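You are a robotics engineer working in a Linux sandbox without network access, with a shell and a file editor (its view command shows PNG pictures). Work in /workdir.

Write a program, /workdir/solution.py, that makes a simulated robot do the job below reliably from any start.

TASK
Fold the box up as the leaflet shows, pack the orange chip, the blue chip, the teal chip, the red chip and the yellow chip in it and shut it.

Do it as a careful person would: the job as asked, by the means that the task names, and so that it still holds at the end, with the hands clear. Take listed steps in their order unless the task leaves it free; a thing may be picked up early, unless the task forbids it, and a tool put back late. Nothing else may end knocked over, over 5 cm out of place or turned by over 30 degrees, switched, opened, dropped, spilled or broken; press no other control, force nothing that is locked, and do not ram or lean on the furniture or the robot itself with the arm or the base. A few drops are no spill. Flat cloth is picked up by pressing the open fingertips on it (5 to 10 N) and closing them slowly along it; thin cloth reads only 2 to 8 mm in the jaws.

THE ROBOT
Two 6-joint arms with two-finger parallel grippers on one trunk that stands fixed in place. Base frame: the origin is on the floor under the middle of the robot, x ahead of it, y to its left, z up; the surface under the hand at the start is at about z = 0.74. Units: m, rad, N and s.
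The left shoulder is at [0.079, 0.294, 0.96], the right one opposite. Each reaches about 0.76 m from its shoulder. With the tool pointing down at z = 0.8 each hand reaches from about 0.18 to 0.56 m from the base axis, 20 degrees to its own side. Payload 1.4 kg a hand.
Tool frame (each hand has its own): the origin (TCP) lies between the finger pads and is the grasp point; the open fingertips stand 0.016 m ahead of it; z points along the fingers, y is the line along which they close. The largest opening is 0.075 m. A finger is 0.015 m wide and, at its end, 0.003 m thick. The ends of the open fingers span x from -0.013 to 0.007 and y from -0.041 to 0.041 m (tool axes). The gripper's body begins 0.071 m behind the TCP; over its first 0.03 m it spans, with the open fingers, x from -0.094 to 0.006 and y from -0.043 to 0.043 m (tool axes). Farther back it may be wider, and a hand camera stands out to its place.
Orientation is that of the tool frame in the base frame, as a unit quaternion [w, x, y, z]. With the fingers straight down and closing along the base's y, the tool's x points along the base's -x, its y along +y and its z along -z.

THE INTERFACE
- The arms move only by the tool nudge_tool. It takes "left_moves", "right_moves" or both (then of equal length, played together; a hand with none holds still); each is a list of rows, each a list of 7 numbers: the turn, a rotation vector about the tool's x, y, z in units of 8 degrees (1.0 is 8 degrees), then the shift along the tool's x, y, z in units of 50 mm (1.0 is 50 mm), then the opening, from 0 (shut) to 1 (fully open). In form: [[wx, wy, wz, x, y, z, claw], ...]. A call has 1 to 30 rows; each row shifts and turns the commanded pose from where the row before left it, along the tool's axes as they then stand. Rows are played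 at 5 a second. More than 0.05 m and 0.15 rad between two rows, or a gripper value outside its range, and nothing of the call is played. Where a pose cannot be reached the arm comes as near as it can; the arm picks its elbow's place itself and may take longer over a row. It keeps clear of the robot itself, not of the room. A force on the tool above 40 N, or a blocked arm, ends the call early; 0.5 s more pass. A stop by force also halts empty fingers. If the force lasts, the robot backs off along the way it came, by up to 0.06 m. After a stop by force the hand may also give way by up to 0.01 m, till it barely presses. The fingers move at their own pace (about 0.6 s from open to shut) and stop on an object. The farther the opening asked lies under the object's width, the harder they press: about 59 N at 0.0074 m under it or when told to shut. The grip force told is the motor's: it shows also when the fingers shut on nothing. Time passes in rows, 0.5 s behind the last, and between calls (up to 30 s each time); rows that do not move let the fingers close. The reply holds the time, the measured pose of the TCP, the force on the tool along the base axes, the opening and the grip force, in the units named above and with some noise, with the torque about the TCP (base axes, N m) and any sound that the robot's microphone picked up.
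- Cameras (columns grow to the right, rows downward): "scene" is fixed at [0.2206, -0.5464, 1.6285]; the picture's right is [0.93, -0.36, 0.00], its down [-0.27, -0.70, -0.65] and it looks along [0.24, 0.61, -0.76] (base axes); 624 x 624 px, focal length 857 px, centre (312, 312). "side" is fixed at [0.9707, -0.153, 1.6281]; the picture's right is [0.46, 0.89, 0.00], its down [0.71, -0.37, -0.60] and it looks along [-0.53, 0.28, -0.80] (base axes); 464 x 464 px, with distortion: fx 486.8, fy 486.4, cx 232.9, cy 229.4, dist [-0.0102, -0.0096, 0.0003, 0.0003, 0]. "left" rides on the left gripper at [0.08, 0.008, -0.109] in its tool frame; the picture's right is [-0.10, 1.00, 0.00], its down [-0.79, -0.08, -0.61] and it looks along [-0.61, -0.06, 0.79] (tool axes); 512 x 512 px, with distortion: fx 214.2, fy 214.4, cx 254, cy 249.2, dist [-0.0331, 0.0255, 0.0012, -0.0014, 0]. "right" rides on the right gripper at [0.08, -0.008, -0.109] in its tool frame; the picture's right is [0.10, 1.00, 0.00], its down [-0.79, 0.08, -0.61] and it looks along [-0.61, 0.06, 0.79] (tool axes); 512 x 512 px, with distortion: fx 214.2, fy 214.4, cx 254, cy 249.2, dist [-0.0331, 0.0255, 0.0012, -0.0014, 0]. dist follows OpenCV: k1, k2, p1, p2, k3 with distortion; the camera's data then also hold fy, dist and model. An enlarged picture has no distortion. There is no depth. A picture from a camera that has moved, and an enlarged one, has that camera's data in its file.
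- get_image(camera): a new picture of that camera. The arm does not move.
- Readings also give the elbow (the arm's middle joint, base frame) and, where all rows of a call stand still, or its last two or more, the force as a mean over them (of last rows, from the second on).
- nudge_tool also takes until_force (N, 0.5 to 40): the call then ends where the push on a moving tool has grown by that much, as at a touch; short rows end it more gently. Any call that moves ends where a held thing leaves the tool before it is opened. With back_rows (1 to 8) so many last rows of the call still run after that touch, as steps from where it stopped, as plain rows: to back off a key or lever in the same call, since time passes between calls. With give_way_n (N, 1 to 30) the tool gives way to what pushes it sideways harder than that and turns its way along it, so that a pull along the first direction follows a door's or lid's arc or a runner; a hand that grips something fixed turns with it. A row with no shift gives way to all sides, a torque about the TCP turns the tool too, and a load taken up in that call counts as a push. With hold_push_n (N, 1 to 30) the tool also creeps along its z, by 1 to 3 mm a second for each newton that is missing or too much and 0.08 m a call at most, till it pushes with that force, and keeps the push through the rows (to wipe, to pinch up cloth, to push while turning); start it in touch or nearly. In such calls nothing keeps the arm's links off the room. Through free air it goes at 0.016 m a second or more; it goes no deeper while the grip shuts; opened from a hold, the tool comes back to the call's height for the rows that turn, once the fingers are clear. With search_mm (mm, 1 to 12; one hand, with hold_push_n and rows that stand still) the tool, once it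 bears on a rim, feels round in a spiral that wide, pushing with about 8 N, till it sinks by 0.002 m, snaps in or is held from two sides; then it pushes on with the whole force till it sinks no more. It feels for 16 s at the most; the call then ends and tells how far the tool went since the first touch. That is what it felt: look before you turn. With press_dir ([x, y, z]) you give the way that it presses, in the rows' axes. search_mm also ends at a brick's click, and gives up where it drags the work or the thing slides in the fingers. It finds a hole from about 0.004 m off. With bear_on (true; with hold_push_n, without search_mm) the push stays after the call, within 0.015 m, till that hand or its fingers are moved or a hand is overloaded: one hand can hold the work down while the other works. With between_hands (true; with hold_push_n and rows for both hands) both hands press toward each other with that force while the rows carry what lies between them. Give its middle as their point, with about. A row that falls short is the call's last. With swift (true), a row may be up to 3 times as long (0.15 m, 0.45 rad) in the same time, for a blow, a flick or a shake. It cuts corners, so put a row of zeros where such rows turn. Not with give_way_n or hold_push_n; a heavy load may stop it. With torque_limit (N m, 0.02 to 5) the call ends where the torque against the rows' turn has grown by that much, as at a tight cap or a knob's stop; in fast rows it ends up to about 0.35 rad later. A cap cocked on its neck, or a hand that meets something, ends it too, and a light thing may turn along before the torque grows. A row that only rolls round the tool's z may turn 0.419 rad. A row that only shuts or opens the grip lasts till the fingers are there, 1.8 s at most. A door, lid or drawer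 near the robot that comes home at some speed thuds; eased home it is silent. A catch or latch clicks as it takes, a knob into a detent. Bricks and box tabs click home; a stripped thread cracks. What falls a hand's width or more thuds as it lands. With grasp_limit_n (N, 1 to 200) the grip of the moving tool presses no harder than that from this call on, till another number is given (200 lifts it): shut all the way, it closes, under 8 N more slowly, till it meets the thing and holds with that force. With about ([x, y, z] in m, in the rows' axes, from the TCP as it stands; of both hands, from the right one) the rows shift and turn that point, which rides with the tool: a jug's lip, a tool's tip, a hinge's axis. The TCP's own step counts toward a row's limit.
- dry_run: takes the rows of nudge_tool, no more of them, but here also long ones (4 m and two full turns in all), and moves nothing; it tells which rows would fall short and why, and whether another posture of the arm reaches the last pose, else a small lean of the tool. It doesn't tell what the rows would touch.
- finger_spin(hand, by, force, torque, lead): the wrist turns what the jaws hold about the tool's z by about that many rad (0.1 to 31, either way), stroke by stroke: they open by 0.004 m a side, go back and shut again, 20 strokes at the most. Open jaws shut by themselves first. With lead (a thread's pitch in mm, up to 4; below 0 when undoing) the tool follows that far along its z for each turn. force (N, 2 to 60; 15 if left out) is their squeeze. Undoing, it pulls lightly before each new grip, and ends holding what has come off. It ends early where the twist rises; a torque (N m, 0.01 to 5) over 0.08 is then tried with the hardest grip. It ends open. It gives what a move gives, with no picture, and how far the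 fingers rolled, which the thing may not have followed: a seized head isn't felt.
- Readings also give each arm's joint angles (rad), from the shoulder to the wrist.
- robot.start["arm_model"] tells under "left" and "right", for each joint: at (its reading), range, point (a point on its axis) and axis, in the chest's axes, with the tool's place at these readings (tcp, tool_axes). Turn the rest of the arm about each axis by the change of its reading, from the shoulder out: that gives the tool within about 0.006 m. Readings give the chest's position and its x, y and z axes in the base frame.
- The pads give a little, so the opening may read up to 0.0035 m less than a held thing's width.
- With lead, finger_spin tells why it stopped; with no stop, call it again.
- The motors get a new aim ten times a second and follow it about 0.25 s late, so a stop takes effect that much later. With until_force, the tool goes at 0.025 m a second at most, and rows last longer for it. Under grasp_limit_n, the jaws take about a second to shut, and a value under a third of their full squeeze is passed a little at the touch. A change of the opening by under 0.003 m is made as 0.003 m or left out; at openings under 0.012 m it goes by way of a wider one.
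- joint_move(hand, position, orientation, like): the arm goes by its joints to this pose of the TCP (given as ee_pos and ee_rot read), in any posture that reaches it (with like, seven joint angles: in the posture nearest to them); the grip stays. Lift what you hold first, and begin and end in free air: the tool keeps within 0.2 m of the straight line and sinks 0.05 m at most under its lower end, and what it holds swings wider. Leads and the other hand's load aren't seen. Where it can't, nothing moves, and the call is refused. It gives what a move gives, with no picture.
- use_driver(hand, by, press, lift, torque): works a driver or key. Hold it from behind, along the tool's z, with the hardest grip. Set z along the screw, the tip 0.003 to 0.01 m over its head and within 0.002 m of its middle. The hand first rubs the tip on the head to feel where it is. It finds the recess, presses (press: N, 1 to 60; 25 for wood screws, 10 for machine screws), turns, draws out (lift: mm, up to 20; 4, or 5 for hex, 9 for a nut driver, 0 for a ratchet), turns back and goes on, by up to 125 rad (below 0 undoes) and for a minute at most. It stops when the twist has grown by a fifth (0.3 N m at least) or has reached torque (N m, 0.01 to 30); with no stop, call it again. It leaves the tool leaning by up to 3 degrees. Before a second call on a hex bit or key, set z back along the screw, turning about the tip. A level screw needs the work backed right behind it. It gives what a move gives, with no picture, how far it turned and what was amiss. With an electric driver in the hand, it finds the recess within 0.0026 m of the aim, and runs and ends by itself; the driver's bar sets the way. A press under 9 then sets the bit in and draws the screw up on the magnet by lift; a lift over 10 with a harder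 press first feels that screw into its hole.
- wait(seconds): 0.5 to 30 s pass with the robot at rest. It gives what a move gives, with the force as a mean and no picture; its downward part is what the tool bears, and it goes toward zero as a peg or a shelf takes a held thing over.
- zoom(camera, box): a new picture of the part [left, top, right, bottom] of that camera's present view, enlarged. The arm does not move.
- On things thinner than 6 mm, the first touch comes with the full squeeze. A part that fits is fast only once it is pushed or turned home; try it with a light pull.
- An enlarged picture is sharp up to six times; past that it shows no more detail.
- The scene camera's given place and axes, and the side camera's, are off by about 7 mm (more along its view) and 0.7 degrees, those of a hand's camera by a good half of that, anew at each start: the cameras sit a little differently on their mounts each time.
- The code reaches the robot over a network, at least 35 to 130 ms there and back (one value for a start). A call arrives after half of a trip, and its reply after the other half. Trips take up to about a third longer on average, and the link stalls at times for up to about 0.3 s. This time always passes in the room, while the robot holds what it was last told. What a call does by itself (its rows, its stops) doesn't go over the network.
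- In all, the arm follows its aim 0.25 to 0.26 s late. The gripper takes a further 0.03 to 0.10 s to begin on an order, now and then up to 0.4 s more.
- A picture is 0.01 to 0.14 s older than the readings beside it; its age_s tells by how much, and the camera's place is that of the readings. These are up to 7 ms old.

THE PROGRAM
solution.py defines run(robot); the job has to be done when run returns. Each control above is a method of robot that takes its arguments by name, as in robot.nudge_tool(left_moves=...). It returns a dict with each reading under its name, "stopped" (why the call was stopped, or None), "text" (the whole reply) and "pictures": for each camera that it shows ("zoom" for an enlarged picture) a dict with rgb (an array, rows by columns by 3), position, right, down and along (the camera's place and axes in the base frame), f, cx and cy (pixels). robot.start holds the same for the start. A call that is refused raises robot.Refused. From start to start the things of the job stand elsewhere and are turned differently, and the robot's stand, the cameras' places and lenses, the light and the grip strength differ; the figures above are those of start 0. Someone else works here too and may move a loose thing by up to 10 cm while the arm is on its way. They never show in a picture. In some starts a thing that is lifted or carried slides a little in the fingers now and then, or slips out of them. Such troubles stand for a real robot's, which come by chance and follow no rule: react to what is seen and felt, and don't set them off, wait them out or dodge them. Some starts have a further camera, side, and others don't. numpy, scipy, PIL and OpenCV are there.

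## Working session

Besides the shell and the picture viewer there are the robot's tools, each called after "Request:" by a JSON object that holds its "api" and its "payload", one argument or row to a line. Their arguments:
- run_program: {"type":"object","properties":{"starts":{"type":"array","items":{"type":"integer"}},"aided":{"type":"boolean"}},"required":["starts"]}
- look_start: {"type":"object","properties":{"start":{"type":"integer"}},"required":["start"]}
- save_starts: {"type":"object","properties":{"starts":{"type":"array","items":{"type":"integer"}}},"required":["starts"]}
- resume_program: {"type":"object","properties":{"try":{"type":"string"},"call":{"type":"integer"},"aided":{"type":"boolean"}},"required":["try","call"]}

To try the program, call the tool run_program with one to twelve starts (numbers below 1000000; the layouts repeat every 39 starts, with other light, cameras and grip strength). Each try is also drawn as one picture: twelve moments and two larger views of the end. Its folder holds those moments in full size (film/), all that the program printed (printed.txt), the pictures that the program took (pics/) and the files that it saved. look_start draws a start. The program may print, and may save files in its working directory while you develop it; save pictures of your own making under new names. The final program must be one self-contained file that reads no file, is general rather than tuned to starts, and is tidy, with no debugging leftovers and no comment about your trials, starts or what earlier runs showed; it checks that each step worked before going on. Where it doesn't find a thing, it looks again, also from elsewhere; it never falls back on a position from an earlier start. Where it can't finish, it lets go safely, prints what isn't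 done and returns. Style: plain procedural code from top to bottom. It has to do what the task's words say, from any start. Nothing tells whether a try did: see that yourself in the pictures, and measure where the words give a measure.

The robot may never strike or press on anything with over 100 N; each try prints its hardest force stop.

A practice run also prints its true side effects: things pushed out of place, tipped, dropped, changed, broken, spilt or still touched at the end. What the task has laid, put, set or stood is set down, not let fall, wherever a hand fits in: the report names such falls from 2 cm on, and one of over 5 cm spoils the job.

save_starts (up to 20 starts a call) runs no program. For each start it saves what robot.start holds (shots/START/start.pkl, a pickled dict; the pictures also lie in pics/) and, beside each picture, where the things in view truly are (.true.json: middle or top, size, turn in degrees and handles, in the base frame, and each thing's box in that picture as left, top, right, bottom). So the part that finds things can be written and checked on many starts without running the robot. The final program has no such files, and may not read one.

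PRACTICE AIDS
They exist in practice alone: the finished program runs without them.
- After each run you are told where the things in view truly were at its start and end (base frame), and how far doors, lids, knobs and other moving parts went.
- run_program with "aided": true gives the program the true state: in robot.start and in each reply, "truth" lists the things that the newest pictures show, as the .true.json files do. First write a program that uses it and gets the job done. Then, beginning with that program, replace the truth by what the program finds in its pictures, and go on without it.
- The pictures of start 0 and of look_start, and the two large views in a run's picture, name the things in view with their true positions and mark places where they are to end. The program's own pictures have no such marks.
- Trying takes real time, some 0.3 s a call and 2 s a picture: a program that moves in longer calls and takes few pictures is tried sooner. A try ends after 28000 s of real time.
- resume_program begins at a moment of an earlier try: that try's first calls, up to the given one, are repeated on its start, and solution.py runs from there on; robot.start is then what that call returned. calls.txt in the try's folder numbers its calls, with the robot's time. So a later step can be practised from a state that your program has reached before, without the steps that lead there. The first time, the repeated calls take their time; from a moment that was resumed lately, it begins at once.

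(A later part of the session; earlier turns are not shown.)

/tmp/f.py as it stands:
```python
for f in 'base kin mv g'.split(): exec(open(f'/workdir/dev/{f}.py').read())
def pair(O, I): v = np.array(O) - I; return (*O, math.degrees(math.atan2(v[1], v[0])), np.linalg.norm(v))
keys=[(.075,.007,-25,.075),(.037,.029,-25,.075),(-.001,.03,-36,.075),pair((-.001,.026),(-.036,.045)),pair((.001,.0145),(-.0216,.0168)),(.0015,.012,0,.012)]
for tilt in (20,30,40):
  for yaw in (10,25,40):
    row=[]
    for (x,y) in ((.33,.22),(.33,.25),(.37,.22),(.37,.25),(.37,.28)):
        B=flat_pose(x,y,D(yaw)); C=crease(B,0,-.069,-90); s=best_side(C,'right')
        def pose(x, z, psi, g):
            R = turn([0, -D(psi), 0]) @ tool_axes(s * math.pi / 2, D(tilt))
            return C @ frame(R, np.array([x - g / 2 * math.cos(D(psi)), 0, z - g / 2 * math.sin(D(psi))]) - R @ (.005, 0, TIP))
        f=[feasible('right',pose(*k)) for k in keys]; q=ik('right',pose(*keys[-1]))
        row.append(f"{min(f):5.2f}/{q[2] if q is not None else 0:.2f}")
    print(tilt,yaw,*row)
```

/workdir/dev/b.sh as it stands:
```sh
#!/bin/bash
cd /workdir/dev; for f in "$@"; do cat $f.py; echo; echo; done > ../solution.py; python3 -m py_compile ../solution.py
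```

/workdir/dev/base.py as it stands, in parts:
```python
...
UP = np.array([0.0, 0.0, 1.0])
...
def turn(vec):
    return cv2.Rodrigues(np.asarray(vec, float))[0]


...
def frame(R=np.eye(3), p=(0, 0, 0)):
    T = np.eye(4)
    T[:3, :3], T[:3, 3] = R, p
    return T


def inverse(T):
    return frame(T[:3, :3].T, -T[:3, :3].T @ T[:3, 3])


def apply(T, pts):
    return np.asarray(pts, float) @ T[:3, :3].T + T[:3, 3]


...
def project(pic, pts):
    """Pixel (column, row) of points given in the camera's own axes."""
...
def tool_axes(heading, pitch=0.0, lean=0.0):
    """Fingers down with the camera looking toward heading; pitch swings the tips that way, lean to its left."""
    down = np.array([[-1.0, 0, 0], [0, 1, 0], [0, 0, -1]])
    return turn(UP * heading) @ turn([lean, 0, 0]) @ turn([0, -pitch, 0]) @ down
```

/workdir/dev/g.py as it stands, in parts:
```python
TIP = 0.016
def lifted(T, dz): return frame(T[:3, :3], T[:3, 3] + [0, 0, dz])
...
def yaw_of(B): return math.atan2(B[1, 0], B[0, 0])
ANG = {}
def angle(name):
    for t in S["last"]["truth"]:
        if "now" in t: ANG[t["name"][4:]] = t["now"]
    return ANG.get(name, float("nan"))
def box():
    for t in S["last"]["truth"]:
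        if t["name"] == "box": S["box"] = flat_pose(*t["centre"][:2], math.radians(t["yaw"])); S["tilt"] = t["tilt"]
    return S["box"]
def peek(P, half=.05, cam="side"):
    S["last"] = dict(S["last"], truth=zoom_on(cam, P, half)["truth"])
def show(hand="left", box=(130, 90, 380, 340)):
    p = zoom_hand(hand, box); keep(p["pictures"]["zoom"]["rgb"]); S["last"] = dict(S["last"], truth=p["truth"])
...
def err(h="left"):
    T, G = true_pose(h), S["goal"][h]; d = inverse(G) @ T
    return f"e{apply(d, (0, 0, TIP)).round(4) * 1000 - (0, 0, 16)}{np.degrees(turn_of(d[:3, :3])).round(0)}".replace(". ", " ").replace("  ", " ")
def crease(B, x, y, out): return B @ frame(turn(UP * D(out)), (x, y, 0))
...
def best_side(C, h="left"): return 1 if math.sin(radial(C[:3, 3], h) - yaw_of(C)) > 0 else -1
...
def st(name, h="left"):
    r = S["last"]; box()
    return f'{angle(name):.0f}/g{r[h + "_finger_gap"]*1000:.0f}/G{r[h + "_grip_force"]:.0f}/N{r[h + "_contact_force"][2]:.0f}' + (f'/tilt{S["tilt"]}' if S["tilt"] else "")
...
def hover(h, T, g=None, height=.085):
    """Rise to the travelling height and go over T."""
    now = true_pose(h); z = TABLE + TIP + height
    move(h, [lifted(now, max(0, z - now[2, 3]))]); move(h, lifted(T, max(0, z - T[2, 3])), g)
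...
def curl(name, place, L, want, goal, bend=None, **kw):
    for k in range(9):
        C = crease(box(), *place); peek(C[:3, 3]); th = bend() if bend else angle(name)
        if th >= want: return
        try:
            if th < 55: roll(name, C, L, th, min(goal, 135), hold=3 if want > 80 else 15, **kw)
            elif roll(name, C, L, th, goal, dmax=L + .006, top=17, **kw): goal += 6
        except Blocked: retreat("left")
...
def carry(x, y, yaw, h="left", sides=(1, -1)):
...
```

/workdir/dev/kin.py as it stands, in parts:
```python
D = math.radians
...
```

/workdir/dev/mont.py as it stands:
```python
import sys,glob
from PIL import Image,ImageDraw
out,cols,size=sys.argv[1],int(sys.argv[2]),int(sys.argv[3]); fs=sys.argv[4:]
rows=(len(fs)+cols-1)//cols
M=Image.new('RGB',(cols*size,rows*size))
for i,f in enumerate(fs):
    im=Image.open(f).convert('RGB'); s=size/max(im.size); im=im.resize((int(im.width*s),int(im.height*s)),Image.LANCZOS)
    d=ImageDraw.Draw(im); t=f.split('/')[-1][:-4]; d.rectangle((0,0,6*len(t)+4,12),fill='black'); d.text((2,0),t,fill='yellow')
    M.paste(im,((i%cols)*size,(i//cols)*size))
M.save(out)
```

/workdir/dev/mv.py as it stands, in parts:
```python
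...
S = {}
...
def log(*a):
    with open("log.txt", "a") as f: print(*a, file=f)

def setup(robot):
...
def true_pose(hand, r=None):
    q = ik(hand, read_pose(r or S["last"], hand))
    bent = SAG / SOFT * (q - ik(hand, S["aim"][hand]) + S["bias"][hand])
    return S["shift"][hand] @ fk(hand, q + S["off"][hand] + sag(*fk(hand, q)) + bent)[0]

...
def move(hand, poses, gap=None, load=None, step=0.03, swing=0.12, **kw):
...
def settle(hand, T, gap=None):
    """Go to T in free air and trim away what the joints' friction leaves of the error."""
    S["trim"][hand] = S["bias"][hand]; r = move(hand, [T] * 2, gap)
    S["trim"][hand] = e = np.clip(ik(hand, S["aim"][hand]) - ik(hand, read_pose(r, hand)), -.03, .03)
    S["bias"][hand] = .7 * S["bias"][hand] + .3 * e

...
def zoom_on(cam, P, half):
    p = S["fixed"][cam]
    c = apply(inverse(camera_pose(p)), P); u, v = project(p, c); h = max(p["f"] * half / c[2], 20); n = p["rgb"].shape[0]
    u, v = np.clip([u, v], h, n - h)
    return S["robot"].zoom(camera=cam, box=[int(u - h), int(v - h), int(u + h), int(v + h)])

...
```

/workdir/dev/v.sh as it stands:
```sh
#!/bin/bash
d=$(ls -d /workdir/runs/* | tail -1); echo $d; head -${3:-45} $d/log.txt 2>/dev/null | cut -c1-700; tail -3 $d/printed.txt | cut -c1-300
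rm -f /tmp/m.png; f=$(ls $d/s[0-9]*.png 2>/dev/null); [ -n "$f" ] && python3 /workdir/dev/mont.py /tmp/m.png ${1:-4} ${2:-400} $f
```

View /tmp/m.png

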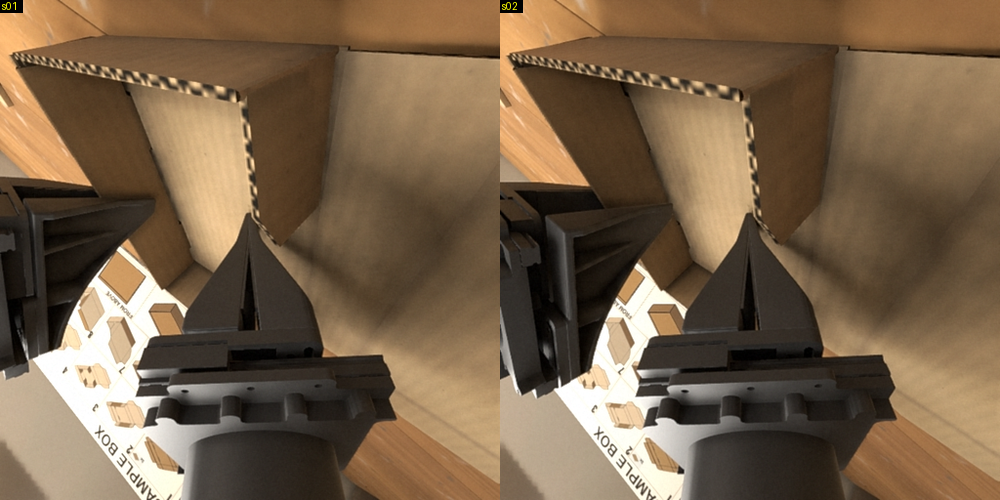

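```bash
cd /workdir/dev; cat > e7.py <<'E'
def run(robot):
    setup(robot); B = box(); h = "right"; C = crease(B, 0, -.069, -90); s = best_side(C, h)
    def rep(tag):
        log(tag, err(h), *[angle(n) for n in ("front wall", "wall top", "inner wall", "left front ear", "right front ear", "left side")], S["last"][h + "_contact_force"], S["last"].get("sound"))
    hover(h, true_pose(h), None, .1); hover("left", true_pose("left"), None, .12); move("left", frame(tool_axes(0), (.33, .45, .9)))
    peek(C[:3, 3]); rep("free")
    R = tool_axes(yaw_of(C) + s * math.pi / 2, D(20)); P = apply(C, (-.004, 0, .0485))
    T = frame(R, P - R @ (.005, 0, TIP)); hover(h, T, 0); settle(h, lifted(T, .006)); show(h)
    for N in (0, 5, 10, 15, 20, 25):
        move(h, [T] * 3, 0, (N * UP, (.005, 0, TIP))); rep(N)
    show(h); move(h, lifted(T, .03)); rep("up"); log(list(S["last"].keys())); log(S["last"]["text"][:600])
E
./b.sh base kin mv g e7
```

```text
(no output)
```

Request:
{"api": "resume_program", "payload": {
  "try": "runs/058_start12",
  "call": 334,
  "aided": true
}}

```text
start 12: the program crashed; ended at 639 s after 9 calls; force stops 0; side effects: none; picture: runs/059_start12/film.png
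truly, at the start (base frame, m): box middle [0.392, 0.09, 0.741], turned 3.0 degrees; orange chip middle [0.257, -0.189, 0.757], turned -89.0 degrees; box inside top [0.392, 0.092, 0.743], turned 3.0 degrees; blue chip middle [0.297, -0.281, 0.757], turned -94.0 degrees; teal chip middle [0.345, -0.193, 0.757], turned -92.0 degrees; red chip middle [0.385, -0.284, 0.757], turned -88.0 degrees; yellow chip middle [0.433, -0.196, 0.757], turned -95.0 degrees; chip board middle [0.343, -0.238, 0.744], turned -92.0 degrees; box left front ear middle [0.278, -0.011, 0.741], turned to -0.0 degrees (shut 90.0, open 0.0); box left side middle [0.273, 0.083, 0.741], turned to 0.0 degrees (shut 90.0, open 0.0); box front wall middle [0.397, -0.002, 0.741], turned to -0.0 degrees (shut 90.0, open 0.0); box wall top middle [0.398, -0.028, 0.741], turned to -0.0 degrees (shut 90.0, open 0.0); box inner wall middle [0.4, -0.053, 0.741], turned to 0.0 degrees (shut 90.0, open 0.0); box left back ear middle [0.268, 0.174, 0.741], turned to 0.0 degrees (shut 90.0, open 0.0); yellow cloth middle [0.461, -0.409, 0.757], its own corners [[0.449, -0.427, 0.754], [0.337, -0.405, 0.749], [0.501, -0.349, 0.741], [0.576, -0.455, 0.741]], 28% lying open; box back wall middle [0.386, 0.182, 0.741], turned to -0.0 degrees (shut 90.0, open 0.0)
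truly, at the end (base frame, m): box middle [0.348, 0.226, 0.741], turned 21.0 degrees; orange chip middle [0.257, -0.189, 0.757], turned -89.0 degrees; box inside top [0.348, 0.228, 0.743], turned 21.0 degrees; blue chip middle [0.297, -0.281, 0.757], turned -94.0 degrees; teal chip middle [0.345, -0.193, 0.757], turned -92.0 degrees; red chip middle [0.385, -0.284, 0.757], turned -88.0 degrees; yellow chip middle [0.433, -0.196, 0.757], turned -95.0 degrees; box wall top middle [0.372, 0.165, 0.788], turned to 69.9 degrees (shut 90.0, open 0.0); box inner wall middle [0.371, 0.168, 0.767], turned to 108.3 degrees (shut 90.0, open 0.0); box front wall middle [0.373, 0.162, 0.764], turned to 89.7 degrees (shut 90.0, open 0.0); box left side middle [0.258, 0.191, 0.764], turned to 88.3 degrees (shut 90.0, open 0.0); box right side middle [0.439, 0.261, 0.764], turned to 88.3 degrees (shut 90.0, open 0.0); box left back ear middle [0.257, 0.263, 0.765], turned to 87.3 degrees (shut 90.0, open 0.0); box right lid wing middle [0.385, 0.434, 0.742], turned to 0.3 degrees (shut 90.0, open 0.0); box right back ear middle [0.391, 0.316, 0.765], turned to 83.3 degrees (shut 90.0, open 0.0); box lid middle [0.284, 0.393, 0.742], turned to -0.0 degrees (shut 90.0, open 0.0)
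truly, parts that move: box left front ear turns from 90 (shut) to 0 (open) degrees: -0 at the start, -0 to 92.3 on the way, 89.6 at the end; box left side turns from 90 (shut) to 0 (open) degrees: 0 at the start, 0 to 90 on the way, 88.3 at the end; box front wall turns from 90 (shut) to 0 (open) degrees: -0 at the start, -0 to 90.7 on the way, 89.7 at the end; box wall top turns from 90 (shut) to 0 (open) degrees: -0 at the start, -0 to 97.7 on the way, 69.9 at the end; box inner wall turns from 90 (shut) to 0 (open) degrees: 0 at the start, 0 to 109.4 on the way, 108.3 at the end; box left back ear turns from 90 (shut) to 0 (open) degrees: 0 at the start, 0 to 87.3 on the way, 87.3 at the end; box back wall turns from 90 (shut) to 0 (open) degrees: -0 at the start, -0.5 to 0.2 on the way, 0 at the end; box right back ear turns from 90 (shut) to 0 (open) degrees: 83.3 at the start, 83.3 to 83.3 on the way, 83.3 at the end
Traceback (most recent call last):
  File "solution.py", line 478, in run
    T = frame(R, P - R @ (.005, 0, TIP)); hover(h, T, 0); settle(h, lifted(T, .006)); show(h)
                                          ~~~~~^^^^^^^^^
  File "solution.py", line 338, in hover
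    move(h, [lifted(now, max(0, z - now[2, 3]))]); move(h, lifted(T, max(0, z - T[2, 3])), g)
                                                   ~~~~^^^^^^^^^^^^^^^^^^^^^^^^^^^^^^^^^^^^^^
  File "solution.py", line 224, in move
    b = to_aim(hand, b, ld)
  File "solution.py", line 199, in to_aim
    if q is None: raise RuntimeError(f"too far {hand} {T[:3, 3].round(3)}")
                  ^^^^^^^^^^^^^^^^^^^^^^^^^^^^^^^^^^^^^^^^^^^^^^^^^^^^^^^^^
RuntimeError: too far right [0.371 0.165 0.841]
```

```bash
cd /workdir; dev/v.sh 2 400
```

```text
/workdir/runs/059_start12
free e[-0.3 0.2 2.7][ 0 -0 0.] 89.7 69.9 108.3 89.6 nan 88.3 [-0.3, -0.9, -1.1] None
    if q is None: raise RuntimeError(f"too far {hand} {T[:3, 3].round(3)}")
                  ^^^^^^^^^^^^^^^^^^^^^^^^^^^^^^^^^^^^^^^^^^^^^^^^^^^^^^^^^
RuntimeError: too far right [0.371 0.165 0.841]
```

```bash
cd /workdir/dev; cat > e7.py <<'E'
def run(robot):
    setup(robot); B = box(); h = "left"; C = crease(B, 0, -.069, -90); s = best_side(C, h)
    def rep(tag):
        log(tag, err(h), *[angle(n) for n in ("front wall", "wall top", "inner wall", "left front ear", "right front ear", "left side")], S["last"][h + "_contact_force"], S["last"].get("sound"))
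    hover("right", true_pose("right"), None, .1); move("right", frame(tool_axes(0), (.33, -.2, .9))); hover("left", true_pose("left"), None, .12)
    peek(C[:3, 3]); rep("free")
    R = tool_axes(yaw_of(C) + s * math.pi / 2, D(0)); P = apply(C, (-.004, 0, .0485))
    T = frame(R, P - R @ (.005, 0, TIP)); hover(h, T, 0); settle(h, lifted(T, .006)); show(h)
    for N in (0, 5, 10, 15, 20, 25):
        move(h, [T] * 3, 0, (N * UP, (.005, 0, TIP))); rep(N)
    show(h); move(h, lifted(T, .03)); rep("up"); log(list(S["last"].keys())); log(S["last"]["text"][:600])
E
./b.sh base kin mv g e7
```

```text
(no output)
```

Request:
{"api": "resume_program", "payload": {
  "try": "runs/058_start12",
  "call": 334,
  "aided": true
}}

```text
start 12: the program ran to its end; ended at 652 s after 20 calls; force stops 0; side effects: none; picture: runs/060_start12/film.png
truly, at the start (base frame, m): box middle [0.392, 0.09, 0.741], turned 3.0 degrees; orange chip middle [0.257, -0.189, 0.757], turned -89.0 degrees; box inside top [0.392, 0.092, 0.743], turned 3.0 degrees; blue chip middle [0.297, -0.281, 0.757], turned -94.0 degrees; teal chip middle [0.345, -0.193, 0.757], turned -92.0 degrees; red chip middle [0.385, -0.284, 0.757], turned -88.0 degrees; yellow chip middle [0.433, -0.196, 0.757], turned -95.0 degrees; chip board middle [0.343, -0.238, 0.744], turned -92.0 degrees; box left front ear middle [0.278, -0.011, 0.741], turned to -0.0 degrees (shut 90.0, open 0.0); box left side middle [0.273, 0.083, 0.741], turned to 0.0 degrees (shut 90.0, open 0.0); box front wall middle [0.397, -0.002, 0.741], turned to -0.0 degrees (shut 90.0, open 0.0); box wall top middle [0.398, -0.028, 0.741], turned to -0.0 degrees (shut 90.0, open 0.0); box inner wall middle [0.4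, -0.053, 0.741], turned to 0.0 degrees (shut 90.0, open 0.0); box left back ear middle [0.268, 0.174, 0.741], turned to 0.0 degrees (shut 90.0, open 0.0); yellow cloth middle [0.461, -0.409, 0.757], its own corners [[0.449, -0.427, 0.754], [0.337, -0.405, 0.749], [0.501, -0.349, 0.741], [0.576, -0.455, 0.741]], 28% lying open; box back wall middle [0.386, 0.182, 0.741], turned to -0.0 degrees (shut 90.0, open 0.0)
truly, at the end (base frame, m): box middle [0.349, 0.226, 0.742], turned 21.0 degrees; orange chip middle [0.257, -0.189, 0.757], turned -89.0 degrees; box inside top [0.348, 0.227, 0.743], turned 21.0 degrees; blue chip middle [0.297, -0.281, 0.757], turned -94.0 degrees; teal chip middle [0.345, -0.193, 0.757], turned -92.0 degrees; red chip middle [0.385, -0.284, 0.757], turned -88.0 degrees; yellow chip middle [0.433, -0.196, 0.757], turned -95.0 degrees; box wall top middle [0.372, 0.164, 0.788], turned to 70.4 degrees (shut 90.0, open 0.0); box inner wall middle [0.371, 0.168, 0.767], turned to 107.1 degrees (shut 90.0, open 0.0); box front wall middle [0.373, 0.161, 0.764], turned to 89.6 degrees (shut 90.0, open 0.0); box left front ear middle [0.308, 0.14, 0.765], turned to 89.6 degrees (shut 90.0, open 0.0); box right side middle [0.439, 0.261, 0.764], turned to 88.3 degrees (shut 90.0, open 0.0); box left side middle [0.258, 0.191, 0.764], turned to 88.3 degrees (shut 90.0, open 0.0); chip board middle [0.343, -0.238, 0.744], turned -92.0 degrees; box right back ear middle [0.391, 0.316, 0.765], turned to 83.3 degrees (shut 90.0, open 0.0); box left back ear middle [0.258, 0.263, 0.765], turned to 87.3 degrees (shut 90.0, open 0.0)
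truly, parts that move: box left front ear turns from 90 (shut) to 0 (open) degrees: -0 at the start, -0 to 89.6 on the way, 89.6 at the end; box left side turns from 90 (shut) to 0 (open) degrees: 0 at the start, 0 to 88.3 on the way, 88.3 at the end; box front wall turns from 90 (shut) to 0 (open) degrees: -0 at the start, -0 to 89.7 on the way, 89.6 at the end; box wall top turns from 90 (shut) to 0 (open) degrees: -0 at the start, -0 to 70.8 on the way, 70.4 at the end; box inner wall turns from 90 (shut) to 0 (open) degrees: 0 at the start, 0 to 108.6 on the way, 107.1 at the end; box left back ear turns from 90 (shut) to 0 (open) degrees: 0 at the start, 0 to 87.3 on the way, 87.3 at the end; box back wall turns from 90 (shut) to 0 (open) degrees: -0 at the start, -0 to 0.1 on the way, -0 at the end; box right back ear turns from 90 (shut) to 0 (open) degrees: 83.3 at the start, 83.3 to 83.3 on the way, 83.3 at the end
```

```bash
cd /workdir; dev/v.sh 2 400
```

```text
/workdir/runs/060_start12
free e[-1.5 1  0.9][-0 -0 0.] 89.7 70.0 108.1 89.6 nan 88.3 [-0.1, 0.3, -1.6] None
0 e[-0.5 -1 -0.5][ 0 0 -0.] 89.7 70.0 108.1 89.6 nan 88.3 [-1.4, 0.1, 1.0] None
5 e[-0.6 -1  0.7][ 0 -0 0.] 89.7 70.2 107.8 89.6 nan 88.3 [3.8, -1.7, 8.7] None
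10 e[-0.6 -0.6 1.1][ 0 0 -0.] 89.7 70.3 107.6 89.6 nan 88.3 [-1.4, -0.5, 15.7] None
15 e[ 0 -0.6 1.2][ 0 0 -0.] 89.6 70.5 107.3 89.6 nan 88.3 [2.4, -0.4, 22.3] None
20 e[1.7 0.1 1.8][ 0 1 -0.] 89.6 70.7 107.1 89.6 nan 88.3 [0.6, -0.2, 27.3] None
25 e[3.2 0.5 3.7][ 0 1 -0.] 89.6 70.8 106.8 89.6 nan 88.3 [2.6, 0.6, 28.9] None
up e[-3.5 -2.3 5.7][ 0 -1 -0.] 89.6 70.4 107.1 89.6 nan 88.3 [0.4, 0.0, -1.8] None
['stopped', 'text', 'time', 'left_ee_pos', 'left_ee_rot', 'left_contact_force', 'left_moment', 'left_finger_gap', 'left_grip_force', 'left_joint angles', 'left_elbow', 'right_ee_pos', 'right_ee_rot', 'right_contact_force', 'right_moment', 'right_finger_gap', 'right_grip_force', 'right_joint angles', 'right_elbow', "left joints allow a turn about the tool's z of", 'chest position', 'chest axes', 'truth', 'pictures']
time: 651.9
left_ee_pos: [0.3782, 0.1678, 0.8309]
left_ee_rot: [0.005, -0.199, 0.98, 0.026]
left_contact_force: [0.4, 0.0, -1.8]
left_moment: [-0.05, -0.06, -0.04]
left_finger_gap: 0.0
left_grip_force: 35.0
left_joint angles: [0.333, 0.541, 0.0, 1.74, 0.876, 1.621, 0.735]
left_elbow: [0.2072, 0.249, 1.186]
right_ee_pos: [0.3293, -0.2011, 0.9022]
right_ee_rot: [-0.01, 0.004, 1.0, 0.017]
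right_contact_force: [0.8, 0.0, -1.1]
right_moment: [-0.02, -0.03, -0.01]
right_finger_gap: 0.0302
right_grip_force: 0.0
right_joint angles: [0.286, 0.267, 0.0, 1.838, 1.047, 1.532, 0.293]
right_elbow: [0.1459, 
```

```bash
cd /workdir/dev; cat >> g.py <<'E'
def look_at(h, P, half, heading, pitch=0, dist=.16, lean=0):
    R = tool_axes(heading, pitch, lean); M = S["mount"][h]; Rc = R @ M[:3, :3]
    T = frame(Rc, P - Rc[:, 2] * dist) @ inverse(M); hover(h, T, .075, .1); move(h, [T] * 2); see_at(h, P, half)
def see_at(h, P, half):
    pic = S["fixed"].get(h) or S["fixed"].setdefault(h, S["robot"].get_image(camera=h)["pictures"][h])
    c = apply(inverse(true_pose(h) @ S["mount"][h]), P); u, v = project(pic, c); w = max(214 * half / c[2], 25); u, v = np.clip([u, v], w, 511 - w)
    show(h, [int(u - w), int(v - w), int(u + w), int(v + w)])
E
cat > e7.py <<'E'
def run(robot):
    setup(robot); B = box(); h = "left"
    look_at(h, apply(B, (.053, -.061, .002)), .03, yaw_of(B) - D(75), D(0), .21)
    see_at(h, apply(B, (-.053, -.061, .002)), .03)
    see_at(h, apply(B, (0, -.061, .02)), .12)
E
./b.sh base kin mv g e7
```

```text
(no output)
```

Request:
{"api": "resume_program", "payload": {
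  "try": "runs/060_start12",
  "call": 354,
  "aided": true
}}

```text
start 12: the program ran to its end; ended at 659 s after 9 calls; force stops 0; side effects: none; picture: runs/061_start12/film.png
truly, at the start (base frame, m): box middle [0.392, 0.09, 0.741], turned 3.0 degrees; orange chip middle [0.257, -0.189, 0.757], turned -89.0 degrees; box inside top [0.392, 0.092, 0.743], turned 3.0 degrees; blue chip middle [0.297, -0.281, 0.757], turned -94.0 degrees; teal chip middle [0.345, -0.193, 0.757], turned -92.0 degrees; red chip middle [0.385, -0.284, 0.757], turned -88.0 degrees; yellow chip middle [0.433, -0.196, 0.757], turned -95.0 degrees; chip board middle [0.343, -0.238, 0.744], turned -92.0 degrees; box left front ear middle [0.278, -0.011, 0.741], turned to -0.0 degrees (shut 90.0, open 0.0); box left side middle [0.273, 0.083, 0.741], turned to 0.0 degrees (shut 90.0, open 0.0); box front wall middle [0.397, -0.002, 0.741], turned to -0.0 degrees (shut 90.0, open 0.0); box wall top middle [0.398, -0.028, 0.741], turned to -0.0 degrees (shut 90.0, open 0.0); box inner wall middle [0.4, -0.053, 0.741], turned to 0.0 degrees (shut 90.0, open 0.0); box left back ear middle [0.268, 0.174, 0.741], turned to 0.0 degrees (shut 90.0, open 0.0); yellow cloth middle [0.461, -0.409, 0.757], its own corners [[0.449, -0.427, 0.754], [0.337, -0.405, 0.749], [0.501, -0.349, 0.741], [0.576, -0.455, 0.741]], 28% lying open; box back wall middle [0.386, 0.182, 0.741], turned to -0.0 degrees (shut 90.0, open 0.0)
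truly, at the end (base frame, m): box middle [0.349, 0.226, 0.742], turned 21.0 degrees; orange chip middle [0.257, -0.189, 0.757], turned -89.0 degrees; box inside top [0.348, 0.227, 0.743], turned 21.0 degrees; blue chip middle [0.297, -0.281, 0.757], turned -94.0 degrees; teal chip middle [0.345, -0.193, 0.757], turned -92.0 degrees; red chip middle [0.385, -0.284, 0.757], turned -88.0 degrees; yellow chip middle [0.433, -0.196, 0.757], turned -95.0 degrees; box right side middle [0.439, 0.261, 0.764], turned to 88.3 degrees (shut 90.0, open 0.0); box right front ear middle [0.436, 0.189, 0.765], turned to 89.6 degrees (shut 90.0, open 0.0); box wall top middle [0.372, 0.164, 0.788], turned to 70.4 degrees (shut 90.0, open 0.0); box inner wall middle [0.371, 0.168, 0.767], turned to 107.1 degrees (shut 90.0, open 0.0); box front wall middle [0.373, 0.161, 0.764], turned to 89.6 degrees (shut 90.0, open 0.0); box right back ear middle [0.391, 0.316, 0.765], turned to 83.3 degrees (shut 90.0, open 0.0); box back wall middle [0.316, 0.312, 0.742], turned to -0.0 degrees (shut 90.0, open 0.0); box left back ear middle [0.258, 0.263, 0.765], turned to 87.3 degrees (shut 90.0, open 0.0); box left side middle [0.258, 0.191, 0.764], turned to 88.3 degrees (shut 90.0, open 0.0)
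truly, parts that move: box left front ear turns from 90 (shut) to 0 (open) degrees: -0 at the start, -0 to 89.6 on the way, 89.6 at the end; box left side turns from 90 (shut) to 0 (open) degrees: 0 at the start, 0 to 88.3 on the way, 88.3 at the end; box front wall turns from 90 (shut) to 0 (open) degrees: -0 at the start, -0 to 89.7 on the way, 89.6 at the end; box wall top turns from 90 (shut) to 0 (open) degrees: -0 at the start, -0 to 70.8 on the way, 70.4 at the end; box inner wall turns from 90 (shut) to 0 (open) degrees: 0 at the start, 0 to 108.6 on the way, 107.1 at the end; box left back ear turns from 90 (shut) to 0 (open) degrees: 0 at the start, 0 to 87.3 on the way, 87.3 at the end; box back wall turns from 90 (shut) to 0 (open) degrees: -0 at the start, -0 to 0.1 on the way, -0 at the end; box right back ear turns from 90 (shut) to 0 (open) degrees: 83.3 at the start, 83.3 to 83.3 on the way, 83.3 at the end
```

```bash
cd /workdir; dev/v.sh 3 500
```

```text
/workdir/runs/061_start12
```

View /tmp/m.png

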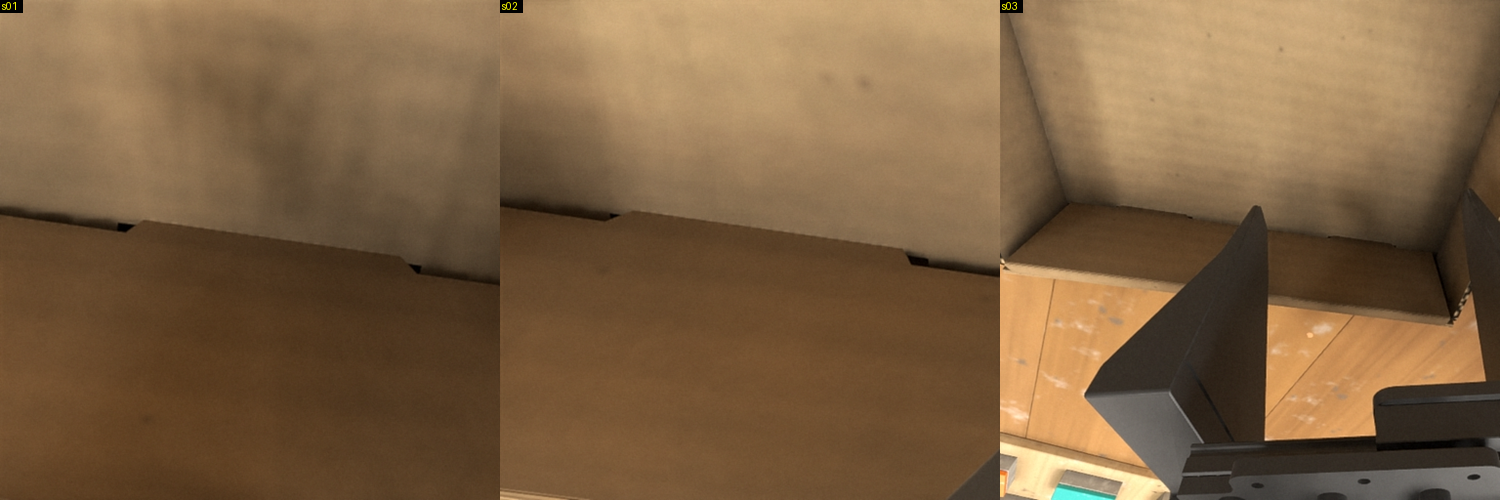

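```bash
cd /workdir/dev; cat > e7.py <<'E'
def run(robot):
    setup(robot); B = box(); h = "left"; C = crease(B, 0, -.069, -90); s = best_side(C, h)
    def pose(x, z, psi, y=0):
        R = turn([0, -D(psi), 0]) @ tool_axes(s * math.pi / 2)
        return C @ frame(R, np.array([x, y, z]) - R @ (.005, 0, TIP))
    def rep(tag):
        a = [angle(n) for n in ("front wall", "wall top", "inner wall")]
        log(tag, err(h), *a, round(sum(a), 1), st("left side"))
    hover(h, pose(-.003, .015, 0), .03); settle(h, pose(-.003, .06, 0)); move(h, [pose(-.003, .012, 0)] * 2); peek(C[:3, 3]); rep("in")
    for G in (10, 20, 40, 200, 20, 7, 3):
        move(h, [pose(-.003, .012, 0)] * 4, 0, grasp_limit_n=G); rep(G)
    move(h, [pose(-.003, .012, 0)] * 4, .02); rep("open")
    move(h, [pose(-.003, .025, 0)] * 2); move(h, [pose(-.003, .025, 0)] * 4, 0, grasp_limit_n=14); rep("again")
    for N in (10, 20, 28):
        move(h, [pose(-.003, .022, 0)] * 3, 0, (N * UP, (.005, 0, TIP))); rep(N)
    move(h, [pose(-.003, .02, 0)] * 4, .02); rep("open")
E
./b.sh base kin mv g e7
```

```text
(no output)
```

Request:
{"api": "resume_program", "payload": {
  "try": "runs/060_start12",
  "call": 354,
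  "aided": true
}}

```text
start 12: the program ran to its end; ended at 680 s after 21 calls; force stops 0; side effects: none; picture: runs/062_start12/film.png
truly, at the start (base frame, m): box middle [0.392, 0.09, 0.741], turned 3.0 degrees; orange chip middle [0.257, -0.189, 0.757], turned -89.0 degrees; box inside top [0.392, 0.092, 0.743], turned 3.0 degrees; blue chip middle [0.297, -0.281, 0.757], turned -94.0 degrees; teal chip middle [0.345, -0.193, 0.757], turned -92.0 degrees; red chip middle [0.385, -0.284, 0.757], turned -88.0 degrees; yellow chip middle [0.433, -0.196, 0.757], turned -95.0 degrees; chip board middle [0.343, -0.238, 0.744], turned -92.0 degrees; box left front ear middle [0.278, -0.011, 0.741], turned to -0.0 degrees (shut 90.0, open 0.0); box left side middle [0.273, 0.083, 0.741], turned to 0.0 degrees (shut 90.0, open 0.0); box front wall middle [0.397, -0.002, 0.741], turned to -0.0 degrees (shut 90.0, open 0.0); box wall top middle [0.398, -0.028, 0.741], turned to -0.0 degrees (shut 90.0, open 0.0); box inner wall middle [0.4, -0.053, 0.741], turned to 0.0 degrees (shut 90.0, open 0.0); box left back ear middle [0.268, 0.174, 0.741], turned to 0.0 degrees (shut 90.0, open 0.0); yellow cloth middle [0.461, -0.409, 0.757], its own corners [[0.449, -0.427, 0.754], [0.337, -0.405, 0.749], [0.501, -0.349, 0.741], [0.576, -0.455, 0.741]], 28% lying open; box back wall middle [0.386, 0.182, 0.741], turned to -0.0 degrees (shut 90.0, open 0.0)
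truly, at the end (base frame, m): box middle [0.347, 0.227, 0.742], turned 21.0 degrees; orange chip middle [0.257, -0.189, 0.757], turned -89.0 degrees; box inside top [0.347, 0.229, 0.743], turned 21.0 degrees; blue chip middle [0.297, -0.281, 0.757], turned -94.0 degrees; teal chip middle [0.345, -0.193, 0.757], turned -92.0 degrees; red chip middle [0.385, -0.284, 0.757], turned -88.0 degrees; yellow chip middle [0.433, -0.196, 0.757], turned -95.0 degrees; box inner wall middle [0.37, 0.169, 0.765], turned to 94.1 degrees (shut 90.0, open 0.0); box front wall middle [0.372, 0.162, 0.764], turned to 89.7 degrees (shut 90.0, open 0.0); box wall top middle [0.371, 0.166, 0.787], turned to 84.9 degrees (shut 90.0, open 0.0); box left front ear middle [0.307, 0.141, 0.765], turned to 89.6 degrees (shut 90.0, open 0.0); box right side middle [0.438, 0.262, 0.764], turned to 88.9 degrees (shut 90.0, open 0.0); box left side middle [0.257, 0.192, 0.764], turned to 88.9 degrees (shut 90.0, open 0.0); box right back ear middle [0.39, 0.317, 0.764], turned to 83.2 degrees (shut 90.0, open 0.0); box left back ear middle [0.257, 0.264, 0.764], turned to 87.2 degrees (shut 90.0, open 0.0); box back wall middle [0.314, 0.313, 0.742], turned to -0.1 degrees (shut 90.0, open 0.0)
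truly, parts that move: box left front ear turns from 90 (shut) to 0 (open) degrees: -0 at the start, -0 to 89.6 on the way, 89.6 at the end; box left side turns from 90 (shut) to 0 (open) degrees: 0 at the start, 0 to 88.9 on the way, 88.9 at the end; box front wall turns from 90 (shut) to 0 (open) degrees: -0 at the start, -0 to 90 on the way, 89.7 at the end; box wall top turns from 90 (shut) to 0 (open) degrees: -0 at the start, -0 to 84.9 on the way, 84.9 at the end; box inner wall turns from 90 (shut) to 0 (open) degrees: 0 at the start, 0 to 110.3 on the way, 94.1 at the end; box left back ear turns from 90 (shut) to 0 (open) degrees: 0 at the start, 0 to 87.3 on the way, 87.2 at the end; box back wall turns from 90 (shut) to 0 (open) degrees: -0 at the start, -0.3 to 0.2 on the way, -0.1 at the end; box right side turns from 90 (shut) to 0 (open) degrees: 88.3 at the start, 88.3 to 88.9 on the way, 88.9 at the end
```

```bash
cd /workdir; dev/v.sh 3 500
```

```text
/workdir/runs/062_start12
in e[-0.2 0.1 -0.1][-0 0 -0.] 89.6 70.4 107.1 267.1 88/g30/G0/N2
10 e[-0.5 -0.2 1.3][-0 -0 -0.] 89.8 69.7 108.4 267.9 88/g10/G10/N0
20 e[-0.5 -0.2 1.5][-0 -0 -0.] 89.9 71.1 109.1 270.1 88/g9/G25/N1
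40 e[-0.5 -0.2 1.5][-0 -0 -0.] 89.9 71.1 109.1 270.1 88/g9/G37/N0
200 e[-0.4 -0.1 1.6][-0 -0 -0.] 89.9 71.1 109.0 270.0 88/g9/G38/N1
20 e[-0.4 -0.1 1.6][-0 -0 -0.] 89.9 71.2 109.0 270.1 88/g9/G37/N1
7 e[-0.2 0  1.7][-0 -0 -0.] 89.9 71.2 109.0 270.1 88/g9/G37/N0
3 e[-0.2 0  1.7][-0 -0 -0.] 89.9 71.2 109.0 270.1 88/g9/G38/N0
open e[-0.1 -0.6 1.6][-0 -0 0.] 89.6 70.4 107.1 267.1 88/g20/G0/N-0
again e[0.4 0.2 4.5][-0 -0 -0.] 90.0 69.8 110.3 270.1 88/g9/G18/N0
10 e[-0.3 0.4 1.6][-0 0 -0.] 89.9 71.6 108.6 270.1 88/g9/G19/N14
   > heard: click, click
20 e[1.4 0.8 3.4][-0 0 -0.] 89.7 81.7 98.8 270.2 89/g9/G20/N26
28 e[3.7 3 7.4][-0 0 0.] 89.8 84.4 96.2 270.4 89/g9/G21/N28
open e[-1.5 0.9 5.8][-0 -0 -0.] 89.7 84.9 94.1 268.7 89/g20/G0/N-1
```

```bash
cd /workdir/dev
tail -1 ../runs/062_start12/calls.txt
cat > e7.py <<'E'
def run(robot):
    setup(robot); box(); hover("left", true_pose("left"))
    carry(.37, .23, -10)
    curl("right lid wing", (.0923, .19, 0), .037, 84, 143)
    curl("left lid wing", (-.0923, .19, 180), .037, 84, 143)
    curl("lid flap", (0, .2422, 90), .0366, 95, 160)
    show("left", (0, 0, 511, 511))
E
./b.sh base kin mv g e7
```

```text
375 679.7 s nudge_tool
```

Request:
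{"api": "resume_program", "payload": {
  "try": "runs/062_start12",
  "call": 375,
  "aided": true
}}

```text
start 12: the program crashed; ended at 701 s after 17 calls; force stops 0; side effects: none; picture: runs/063_start12/film.png
truly, at the start (base frame, m): box middle [0.392, 0.09, 0.741], turned 3.0 degrees; orange chip middle [0.257, -0.189, 0.757], turned -89.0 degrees; box inside top [0.392, 0.092, 0.743], turned 3.0 degrees; blue chip middle [0.297, -0.281, 0.757], turned -94.0 degrees; teal chip middle [0.345, -0.193, 0.757], turned -92.0 degrees; red chip middle [0.385, -0.284, 0.757], turned -88.0 degrees; yellow chip middle [0.433, -0.196, 0.757], turned -95.0 degrees; chip board middle [0.343, -0.238, 0.744], turned -92.0 degrees; box left front ear middle [0.278, -0.011, 0.741], turned to -0.0 degrees (shut 90.0, open 0.0); box left side middle [0.273, 0.083, 0.741], turned to 0.0 degrees (shut 90.0, open 0.0); box front wall middle [0.397, -0.002, 0.741], turned to -0.0 degrees (shut 90.0, open 0.0); box wall top middle [0.398, -0.028, 0.741], turned to -0.0 degrees (shut 90.0, open 0.0); box inner wall middle [0.4, -0.053, 0.741], turned to 0.0 degrees (shut 90.0, open 0.0); box left back ear middle [0.268, 0.174, 0.741], turned to 0.0 degrees (shut 90.0, open 0.0); yellow cloth middle [0.461, -0.409, 0.757], its own corners [[0.449, -0.427, 0.754], [0.337, -0.405, 0.749], [0.501, -0.349, 0.741], [0.576, -0.455, 0.741]], 28% lying open; box back wall middle [0.386, 0.182, 0.741], turned to -0.0 degrees (shut 90.0, open 0.0)
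truly, at the end (base frame, m): box middle [0.368, 0.228, 0.742], turned -10.0 degrees; orange chip middle [0.257, -0.189, 0.757], turned -89.0 degrees; box inside top [0.368, 0.229, 0.743], turned -10.0 degrees; blue chip middle [0.297, -0.281, 0.757], turned -94.0 degrees; teal chip middle [0.345, -0.193, 0.757], turned -92.0 degrees; red chip middle [0.385, -0.284, 0.757], turned -88.0 degrees; yellow chip middle [0.433, -0.196, 0.757], turned -95.0 degrees; box right side middle [0.463, 0.212, 0.764], turned to 88.9 degrees (shut 90.0, open 0.0); box right back ear middle [0.45, 0.284, 0.764], turned to 83.2 degrees (shut 90.0, open 0.0); box wall top middle [0.357, 0.163, 0.787], turned to 84.9 degrees (shut 90.0, open 0.0); box inner wall middle [0.357, 0.166, 0.765], turned to 94.1 degrees (shut 90.0, open 0.0); box front wall middle [0.356, 0.159, 0.764], turned to 89.4 degrees (shut 90.0, open 0.0); chip board middle [0.343, -0.238, 0.744], turned -92.0 degrees; box back wall middle [0.383, 0.318, 0.741], turned to -0.0 degrees (shut 90.0, open 0.0); box left front ear middle [0.289, 0.174, 0.765], turned to 89.6 degrees (shut 90.0, open 0.0); box left back ear middle [0.308, 0.306, 0.764], turned to 87.2 degrees (shut 90.0, open 0.0)
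truly, parts that move: box left front ear turns from 90 (shut) to 0 (open) degrees: -0 at the start, -0 to 89.6 on the way, 89.6 at the end; box left side turns from 90 (shut) to 0 (open) degrees: 0 at the start, 0 to 88.9 on the way, 88.9 at the end; box front wall turns from 90 (shut) to 0 (open) degrees: -0 at the start, -0 to 90 on the way, 89.4 at the end; box wall top turns from 90 (shut) to 0 (open) degrees: -0 at the start, -0 to 84.9 on the way, 84.9 at the end; box inner wall turns from 90 (shut) to 0 (open) degrees: 0 at the start, 0 to 110.3 on the way, 94.1 at the end; box left back ear turns from 90 (shut) to 0 (open) degrees: 0 at the start, 0 to 87.3 on the way, 87.2 at the end; box back wall turns from 90 (shut) to 0 (open) degrees: -0 at the start, -0.3 to 0.2 on the way, -0 at the end; box right side turns from 90 (shut) to 0 (open) degrees: 88.3 at the start, 88.3 to 88.9 on the way, 88.9 at the end
Traceback (most recent call last):
  File "solution.py", line 481, in run
    curl("right lid wing", (.0923, .19, 0), .037, 84, 143)
    ~~~~^^^^^^^^^^^^^^^^^^^^^^^^^^^^^^^^^^^^^^^^^^^^^^^^^^
  File "solution.py", line 381, in curl
    elif roll(name, C, L, th, goal, dmax=L + .006, top=17, **kw): goal += 6
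         ~~~~^^^^^^^^^^^^^^^^^^^^^^^^^^^^^^^^^^^^^^^^^^^^^^^^^^^
  File "solution.py", line 356, in roll
    land(h, astride(C, s, d, psi0, g), g, 0, both, C[:3, 0] * .01 * (height > .002)); out.append(st(name))
    ~~~~^^^^^^^^^^^^^^^^^^^^^^^^^^^^^^^^^^^^^^^^^^^^^^^^^^^^^^^^^^^^^^^^^^^^^^^^^^^^
  File "solution.py", line 341, in land
    W = shifted(T, wide); hover(h, W, g)
                          ~~~~~^^^^^^^^^
  File "solution.py", line 338, in hover
    move(h, [lifted(now, max(0, z - now[2, 3]))]); move(h, lifted(T, max(0, z - T[2, 3])), g)
                                                   ~~~~^^^^^^^^^^^^^^^^^^^^^^^^^^^^^^^^^^^^^^
  File "solution.py", line 225, in move
    path += rows_to(hand, a, b, c, c1, step, swing); a, c = b, c1
            ~~~~~~~^^^^^^^^^^^^^^^^^^^^^^^^^^^^^^^^
  File "solution.py", line 208, in rows_to
    n = max(1, math.ceil(np.linalg.norm(b[:3, 3] - a[:3, 3]) / step), math.ceil(np.linalg.norm(turn_of(a[:3, :3].T @ b[:3, :3])) / swing))
               ~~~~~~~~~^^^^^^^^^^^^^^^^^^^^^^^^^^^^^^^^^^^^^^^^^^^^
ValueError: cannot convert float NaN to integer
```

```bash
cd /workdir; dev/v.sh 3 500
```

```text
/workdir/runs/063_start12
carried 0.0025 [0.368 0.228] -10
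    n = max(1, math.ceil(np.linalg.norm(b[:3, 3] - a[:3, 3]) / step), math.ceil(np.linalg.norm(turn_of(a[:3, :3].T @ b[:3, :3])) / swing))
               ~~~~~~~~~^^^^^^^^^^^^^^^^^^^^^^^^^^^^^^^^^^^^^^^^^^^^
ValueError: cannot convert float NaN to integer
```

```bash
cd /workdir/dev; python3 - <<'E'
s=open('g.py').read()
s=s.replace('return ANG.get(name, float("nan"))','return ANG.get(name, 0.0)')
s=s.replace('''def peek(P, half=.05, cam="side"):
    S["last"] = dict(S["last"], truth=zoom_on(cam, P, half)["truth"])''','''def peek(P, half=.05, name=None):
    for cam in ("side", "scene", "left"):
        S["last"] = dict(S["last"], truth=(zoom_on(cam, P, half) if cam != "left" else S["robot"].get_image(camera=cam))["truth"])
        if name is None or any(t["name"][4:] == name for t in S["last"]["truth"]): return
    log("unseen", name, [t["name"] for t in S["last"]["truth"]])''')
s=s.replace('C = crease(box(), *place); peek(C[:3, 3]); th','C = crease(box(), *place); peek(apply(C, (.015, 0, .005)), .025, name); th')
open('g.py','w').write(s)
E
./b.sh base kin mv g e7
```

```text
(no output)
```

Request:
{"api": "resume_program", "payload": {
  "try": "runs/062_start12",
  "call": 375,
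  "aided": true
}}

```text
start 12: the program ran to its end; ended at 1106 s after 200 calls; force stops 0; side effects: none; picture: runs/064_start12/film.png
truly, at the start (base frame, m): box middle [0.392, 0.09, 0.741], turned 3.0 degrees; orange chip middle [0.257, -0.189, 0.757], turned -89.0 degrees; box inside top [0.392, 0.092, 0.743], turned 3.0 degrees; blue chip middle [0.297, -0.281, 0.757], turned -94.0 degrees; teal chip middle [0.345, -0.193, 0.757], turned -92.0 degrees; red chip middle [0.385, -0.284, 0.757], turned -88.0 degrees; yellow chip middle [0.433, -0.196, 0.757], turned -95.0 degrees; chip board middle [0.343, -0.238, 0.744], turned -92.0 degrees; box left front ear middle [0.278, -0.011, 0.741], turned to -0.0 degrees (shut 90.0, open 0.0); box left side middle [0.273, 0.083, 0.741], turned to 0.0 degrees (shut 90.0, open 0.0); box front wall middle [0.397, -0.002, 0.741], turned to -0.0 degrees (shut 90.0, open 0.0); box wall top middle [0.398, -0.028, 0.741], turned to -0.0 degrees (shut 90.0, open 0.0); box inner wall middle [0.4, -0.053, 0.741], turned to 0.0 degrees (shut 90.0, open 0.0); box left back ear middle [0.268, 0.174, 0.741], turned to 0.0 degrees (shut 90.0, open 0.0); yellow cloth middle [0.461, -0.409, 0.757], its own corners [[0.449, -0.427, 0.754], [0.337, -0.405, 0.749], [0.501, -0.349, 0.741], [0.576, -0.455, 0.741]], 28% lying open; box back wall middle [0.386, 0.182, 0.741], turned to -0.0 degrees (shut 90.0, open 0.0)
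truly, at the end (base frame, m): box middle [0.34, 0.223, 0.742], turned -3.0 degrees; orange chip middle [0.257, -0.189, 0.757], turned -89.0 degrees; box inside top [0.34, 0.225, 0.743], turned -3.0 degrees; blue chip middle [0.297, -0.281, 0.757], turned -94.0 degrees; teal chip middle [0.345, -0.193, 0.757], turned -92.0 degrees; red chip middle [0.385, -0.284, 0.757], turned -88.0 degrees; yellow chip middle [0.433, -0.196, 0.757], turned -95.0 degrees; box lid flap middle [0.351, 0.462, 0.759], turned to 99.5 degrees (shut 90.0, open 0.0); box lid middle [0.348, 0.401, 0.741], turned to 0.0 degrees (shut 90.0, open 0.0); box left lid wing middle [0.256, 0.408, 0.758], turned to 89.8 degrees (shut 90.0, open 0.0); box right lid wing middle [0.441, 0.4, 0.758], turned to 85.2 degrees (shut 90.0, open 0.0); chip board middle [0.343, -0.238, 0.744], turned -92.0 degrees; box back wall middle [0.344, 0.315, 0.742], turned to -0.0 degrees (shut 90.0, open 0.0); box right back ear middle [0.414, 0.289, 0.764], turned to 82.8 degrees (shut 90.0, open 0.0); box left back ear middle [0.271, 0.293, 0.764], turned to 86.7 degrees (shut 90.0, open 0.0); box left side middle [0.243, 0.227, 0.764], turned to 88.9 degrees (shut 90.0, open 0.0)
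truly, parts that move: box left front ear turns from 90 (shut) to 0 (open) degrees: -0 at the start, -0 to 89.6 on the way, 89.6 at the end; box left side turns from 90 (shut) to 0 (open) degrees: 0 at the start, 0 to 88.9 on the way, 88.9 at the end; box front wall turns from 90 (shut) to 0 (open) degrees: -0 at the start, -0 to 89.7 on the way, 89.4 at the end; box wall top turns from 90 (shut) to 0 (open) degrees: -0 at the start, -0 to 84.9 on the way, 84.9 at the end; box inner wall turns from 90 (shut) to 0 (open) degrees: 0 at the start, 0 to 94.1 on the way, 94.1 at the end; box left back ear turns from 90 (shut) to 0 (open) degrees: 0 at the start, 0 to 87.2 on the way, 86.7 at the end; box back wall turns from 90 (shut) to 0 (open) degrees: -0 at the start, -0.2 to 0.6 on the way, -0 at the end; box right side turns from 90 (shut) to 0 (open) degrees: 88.9 at the start, 88.9 to 88.9 on the way, 88.9 at the end
```

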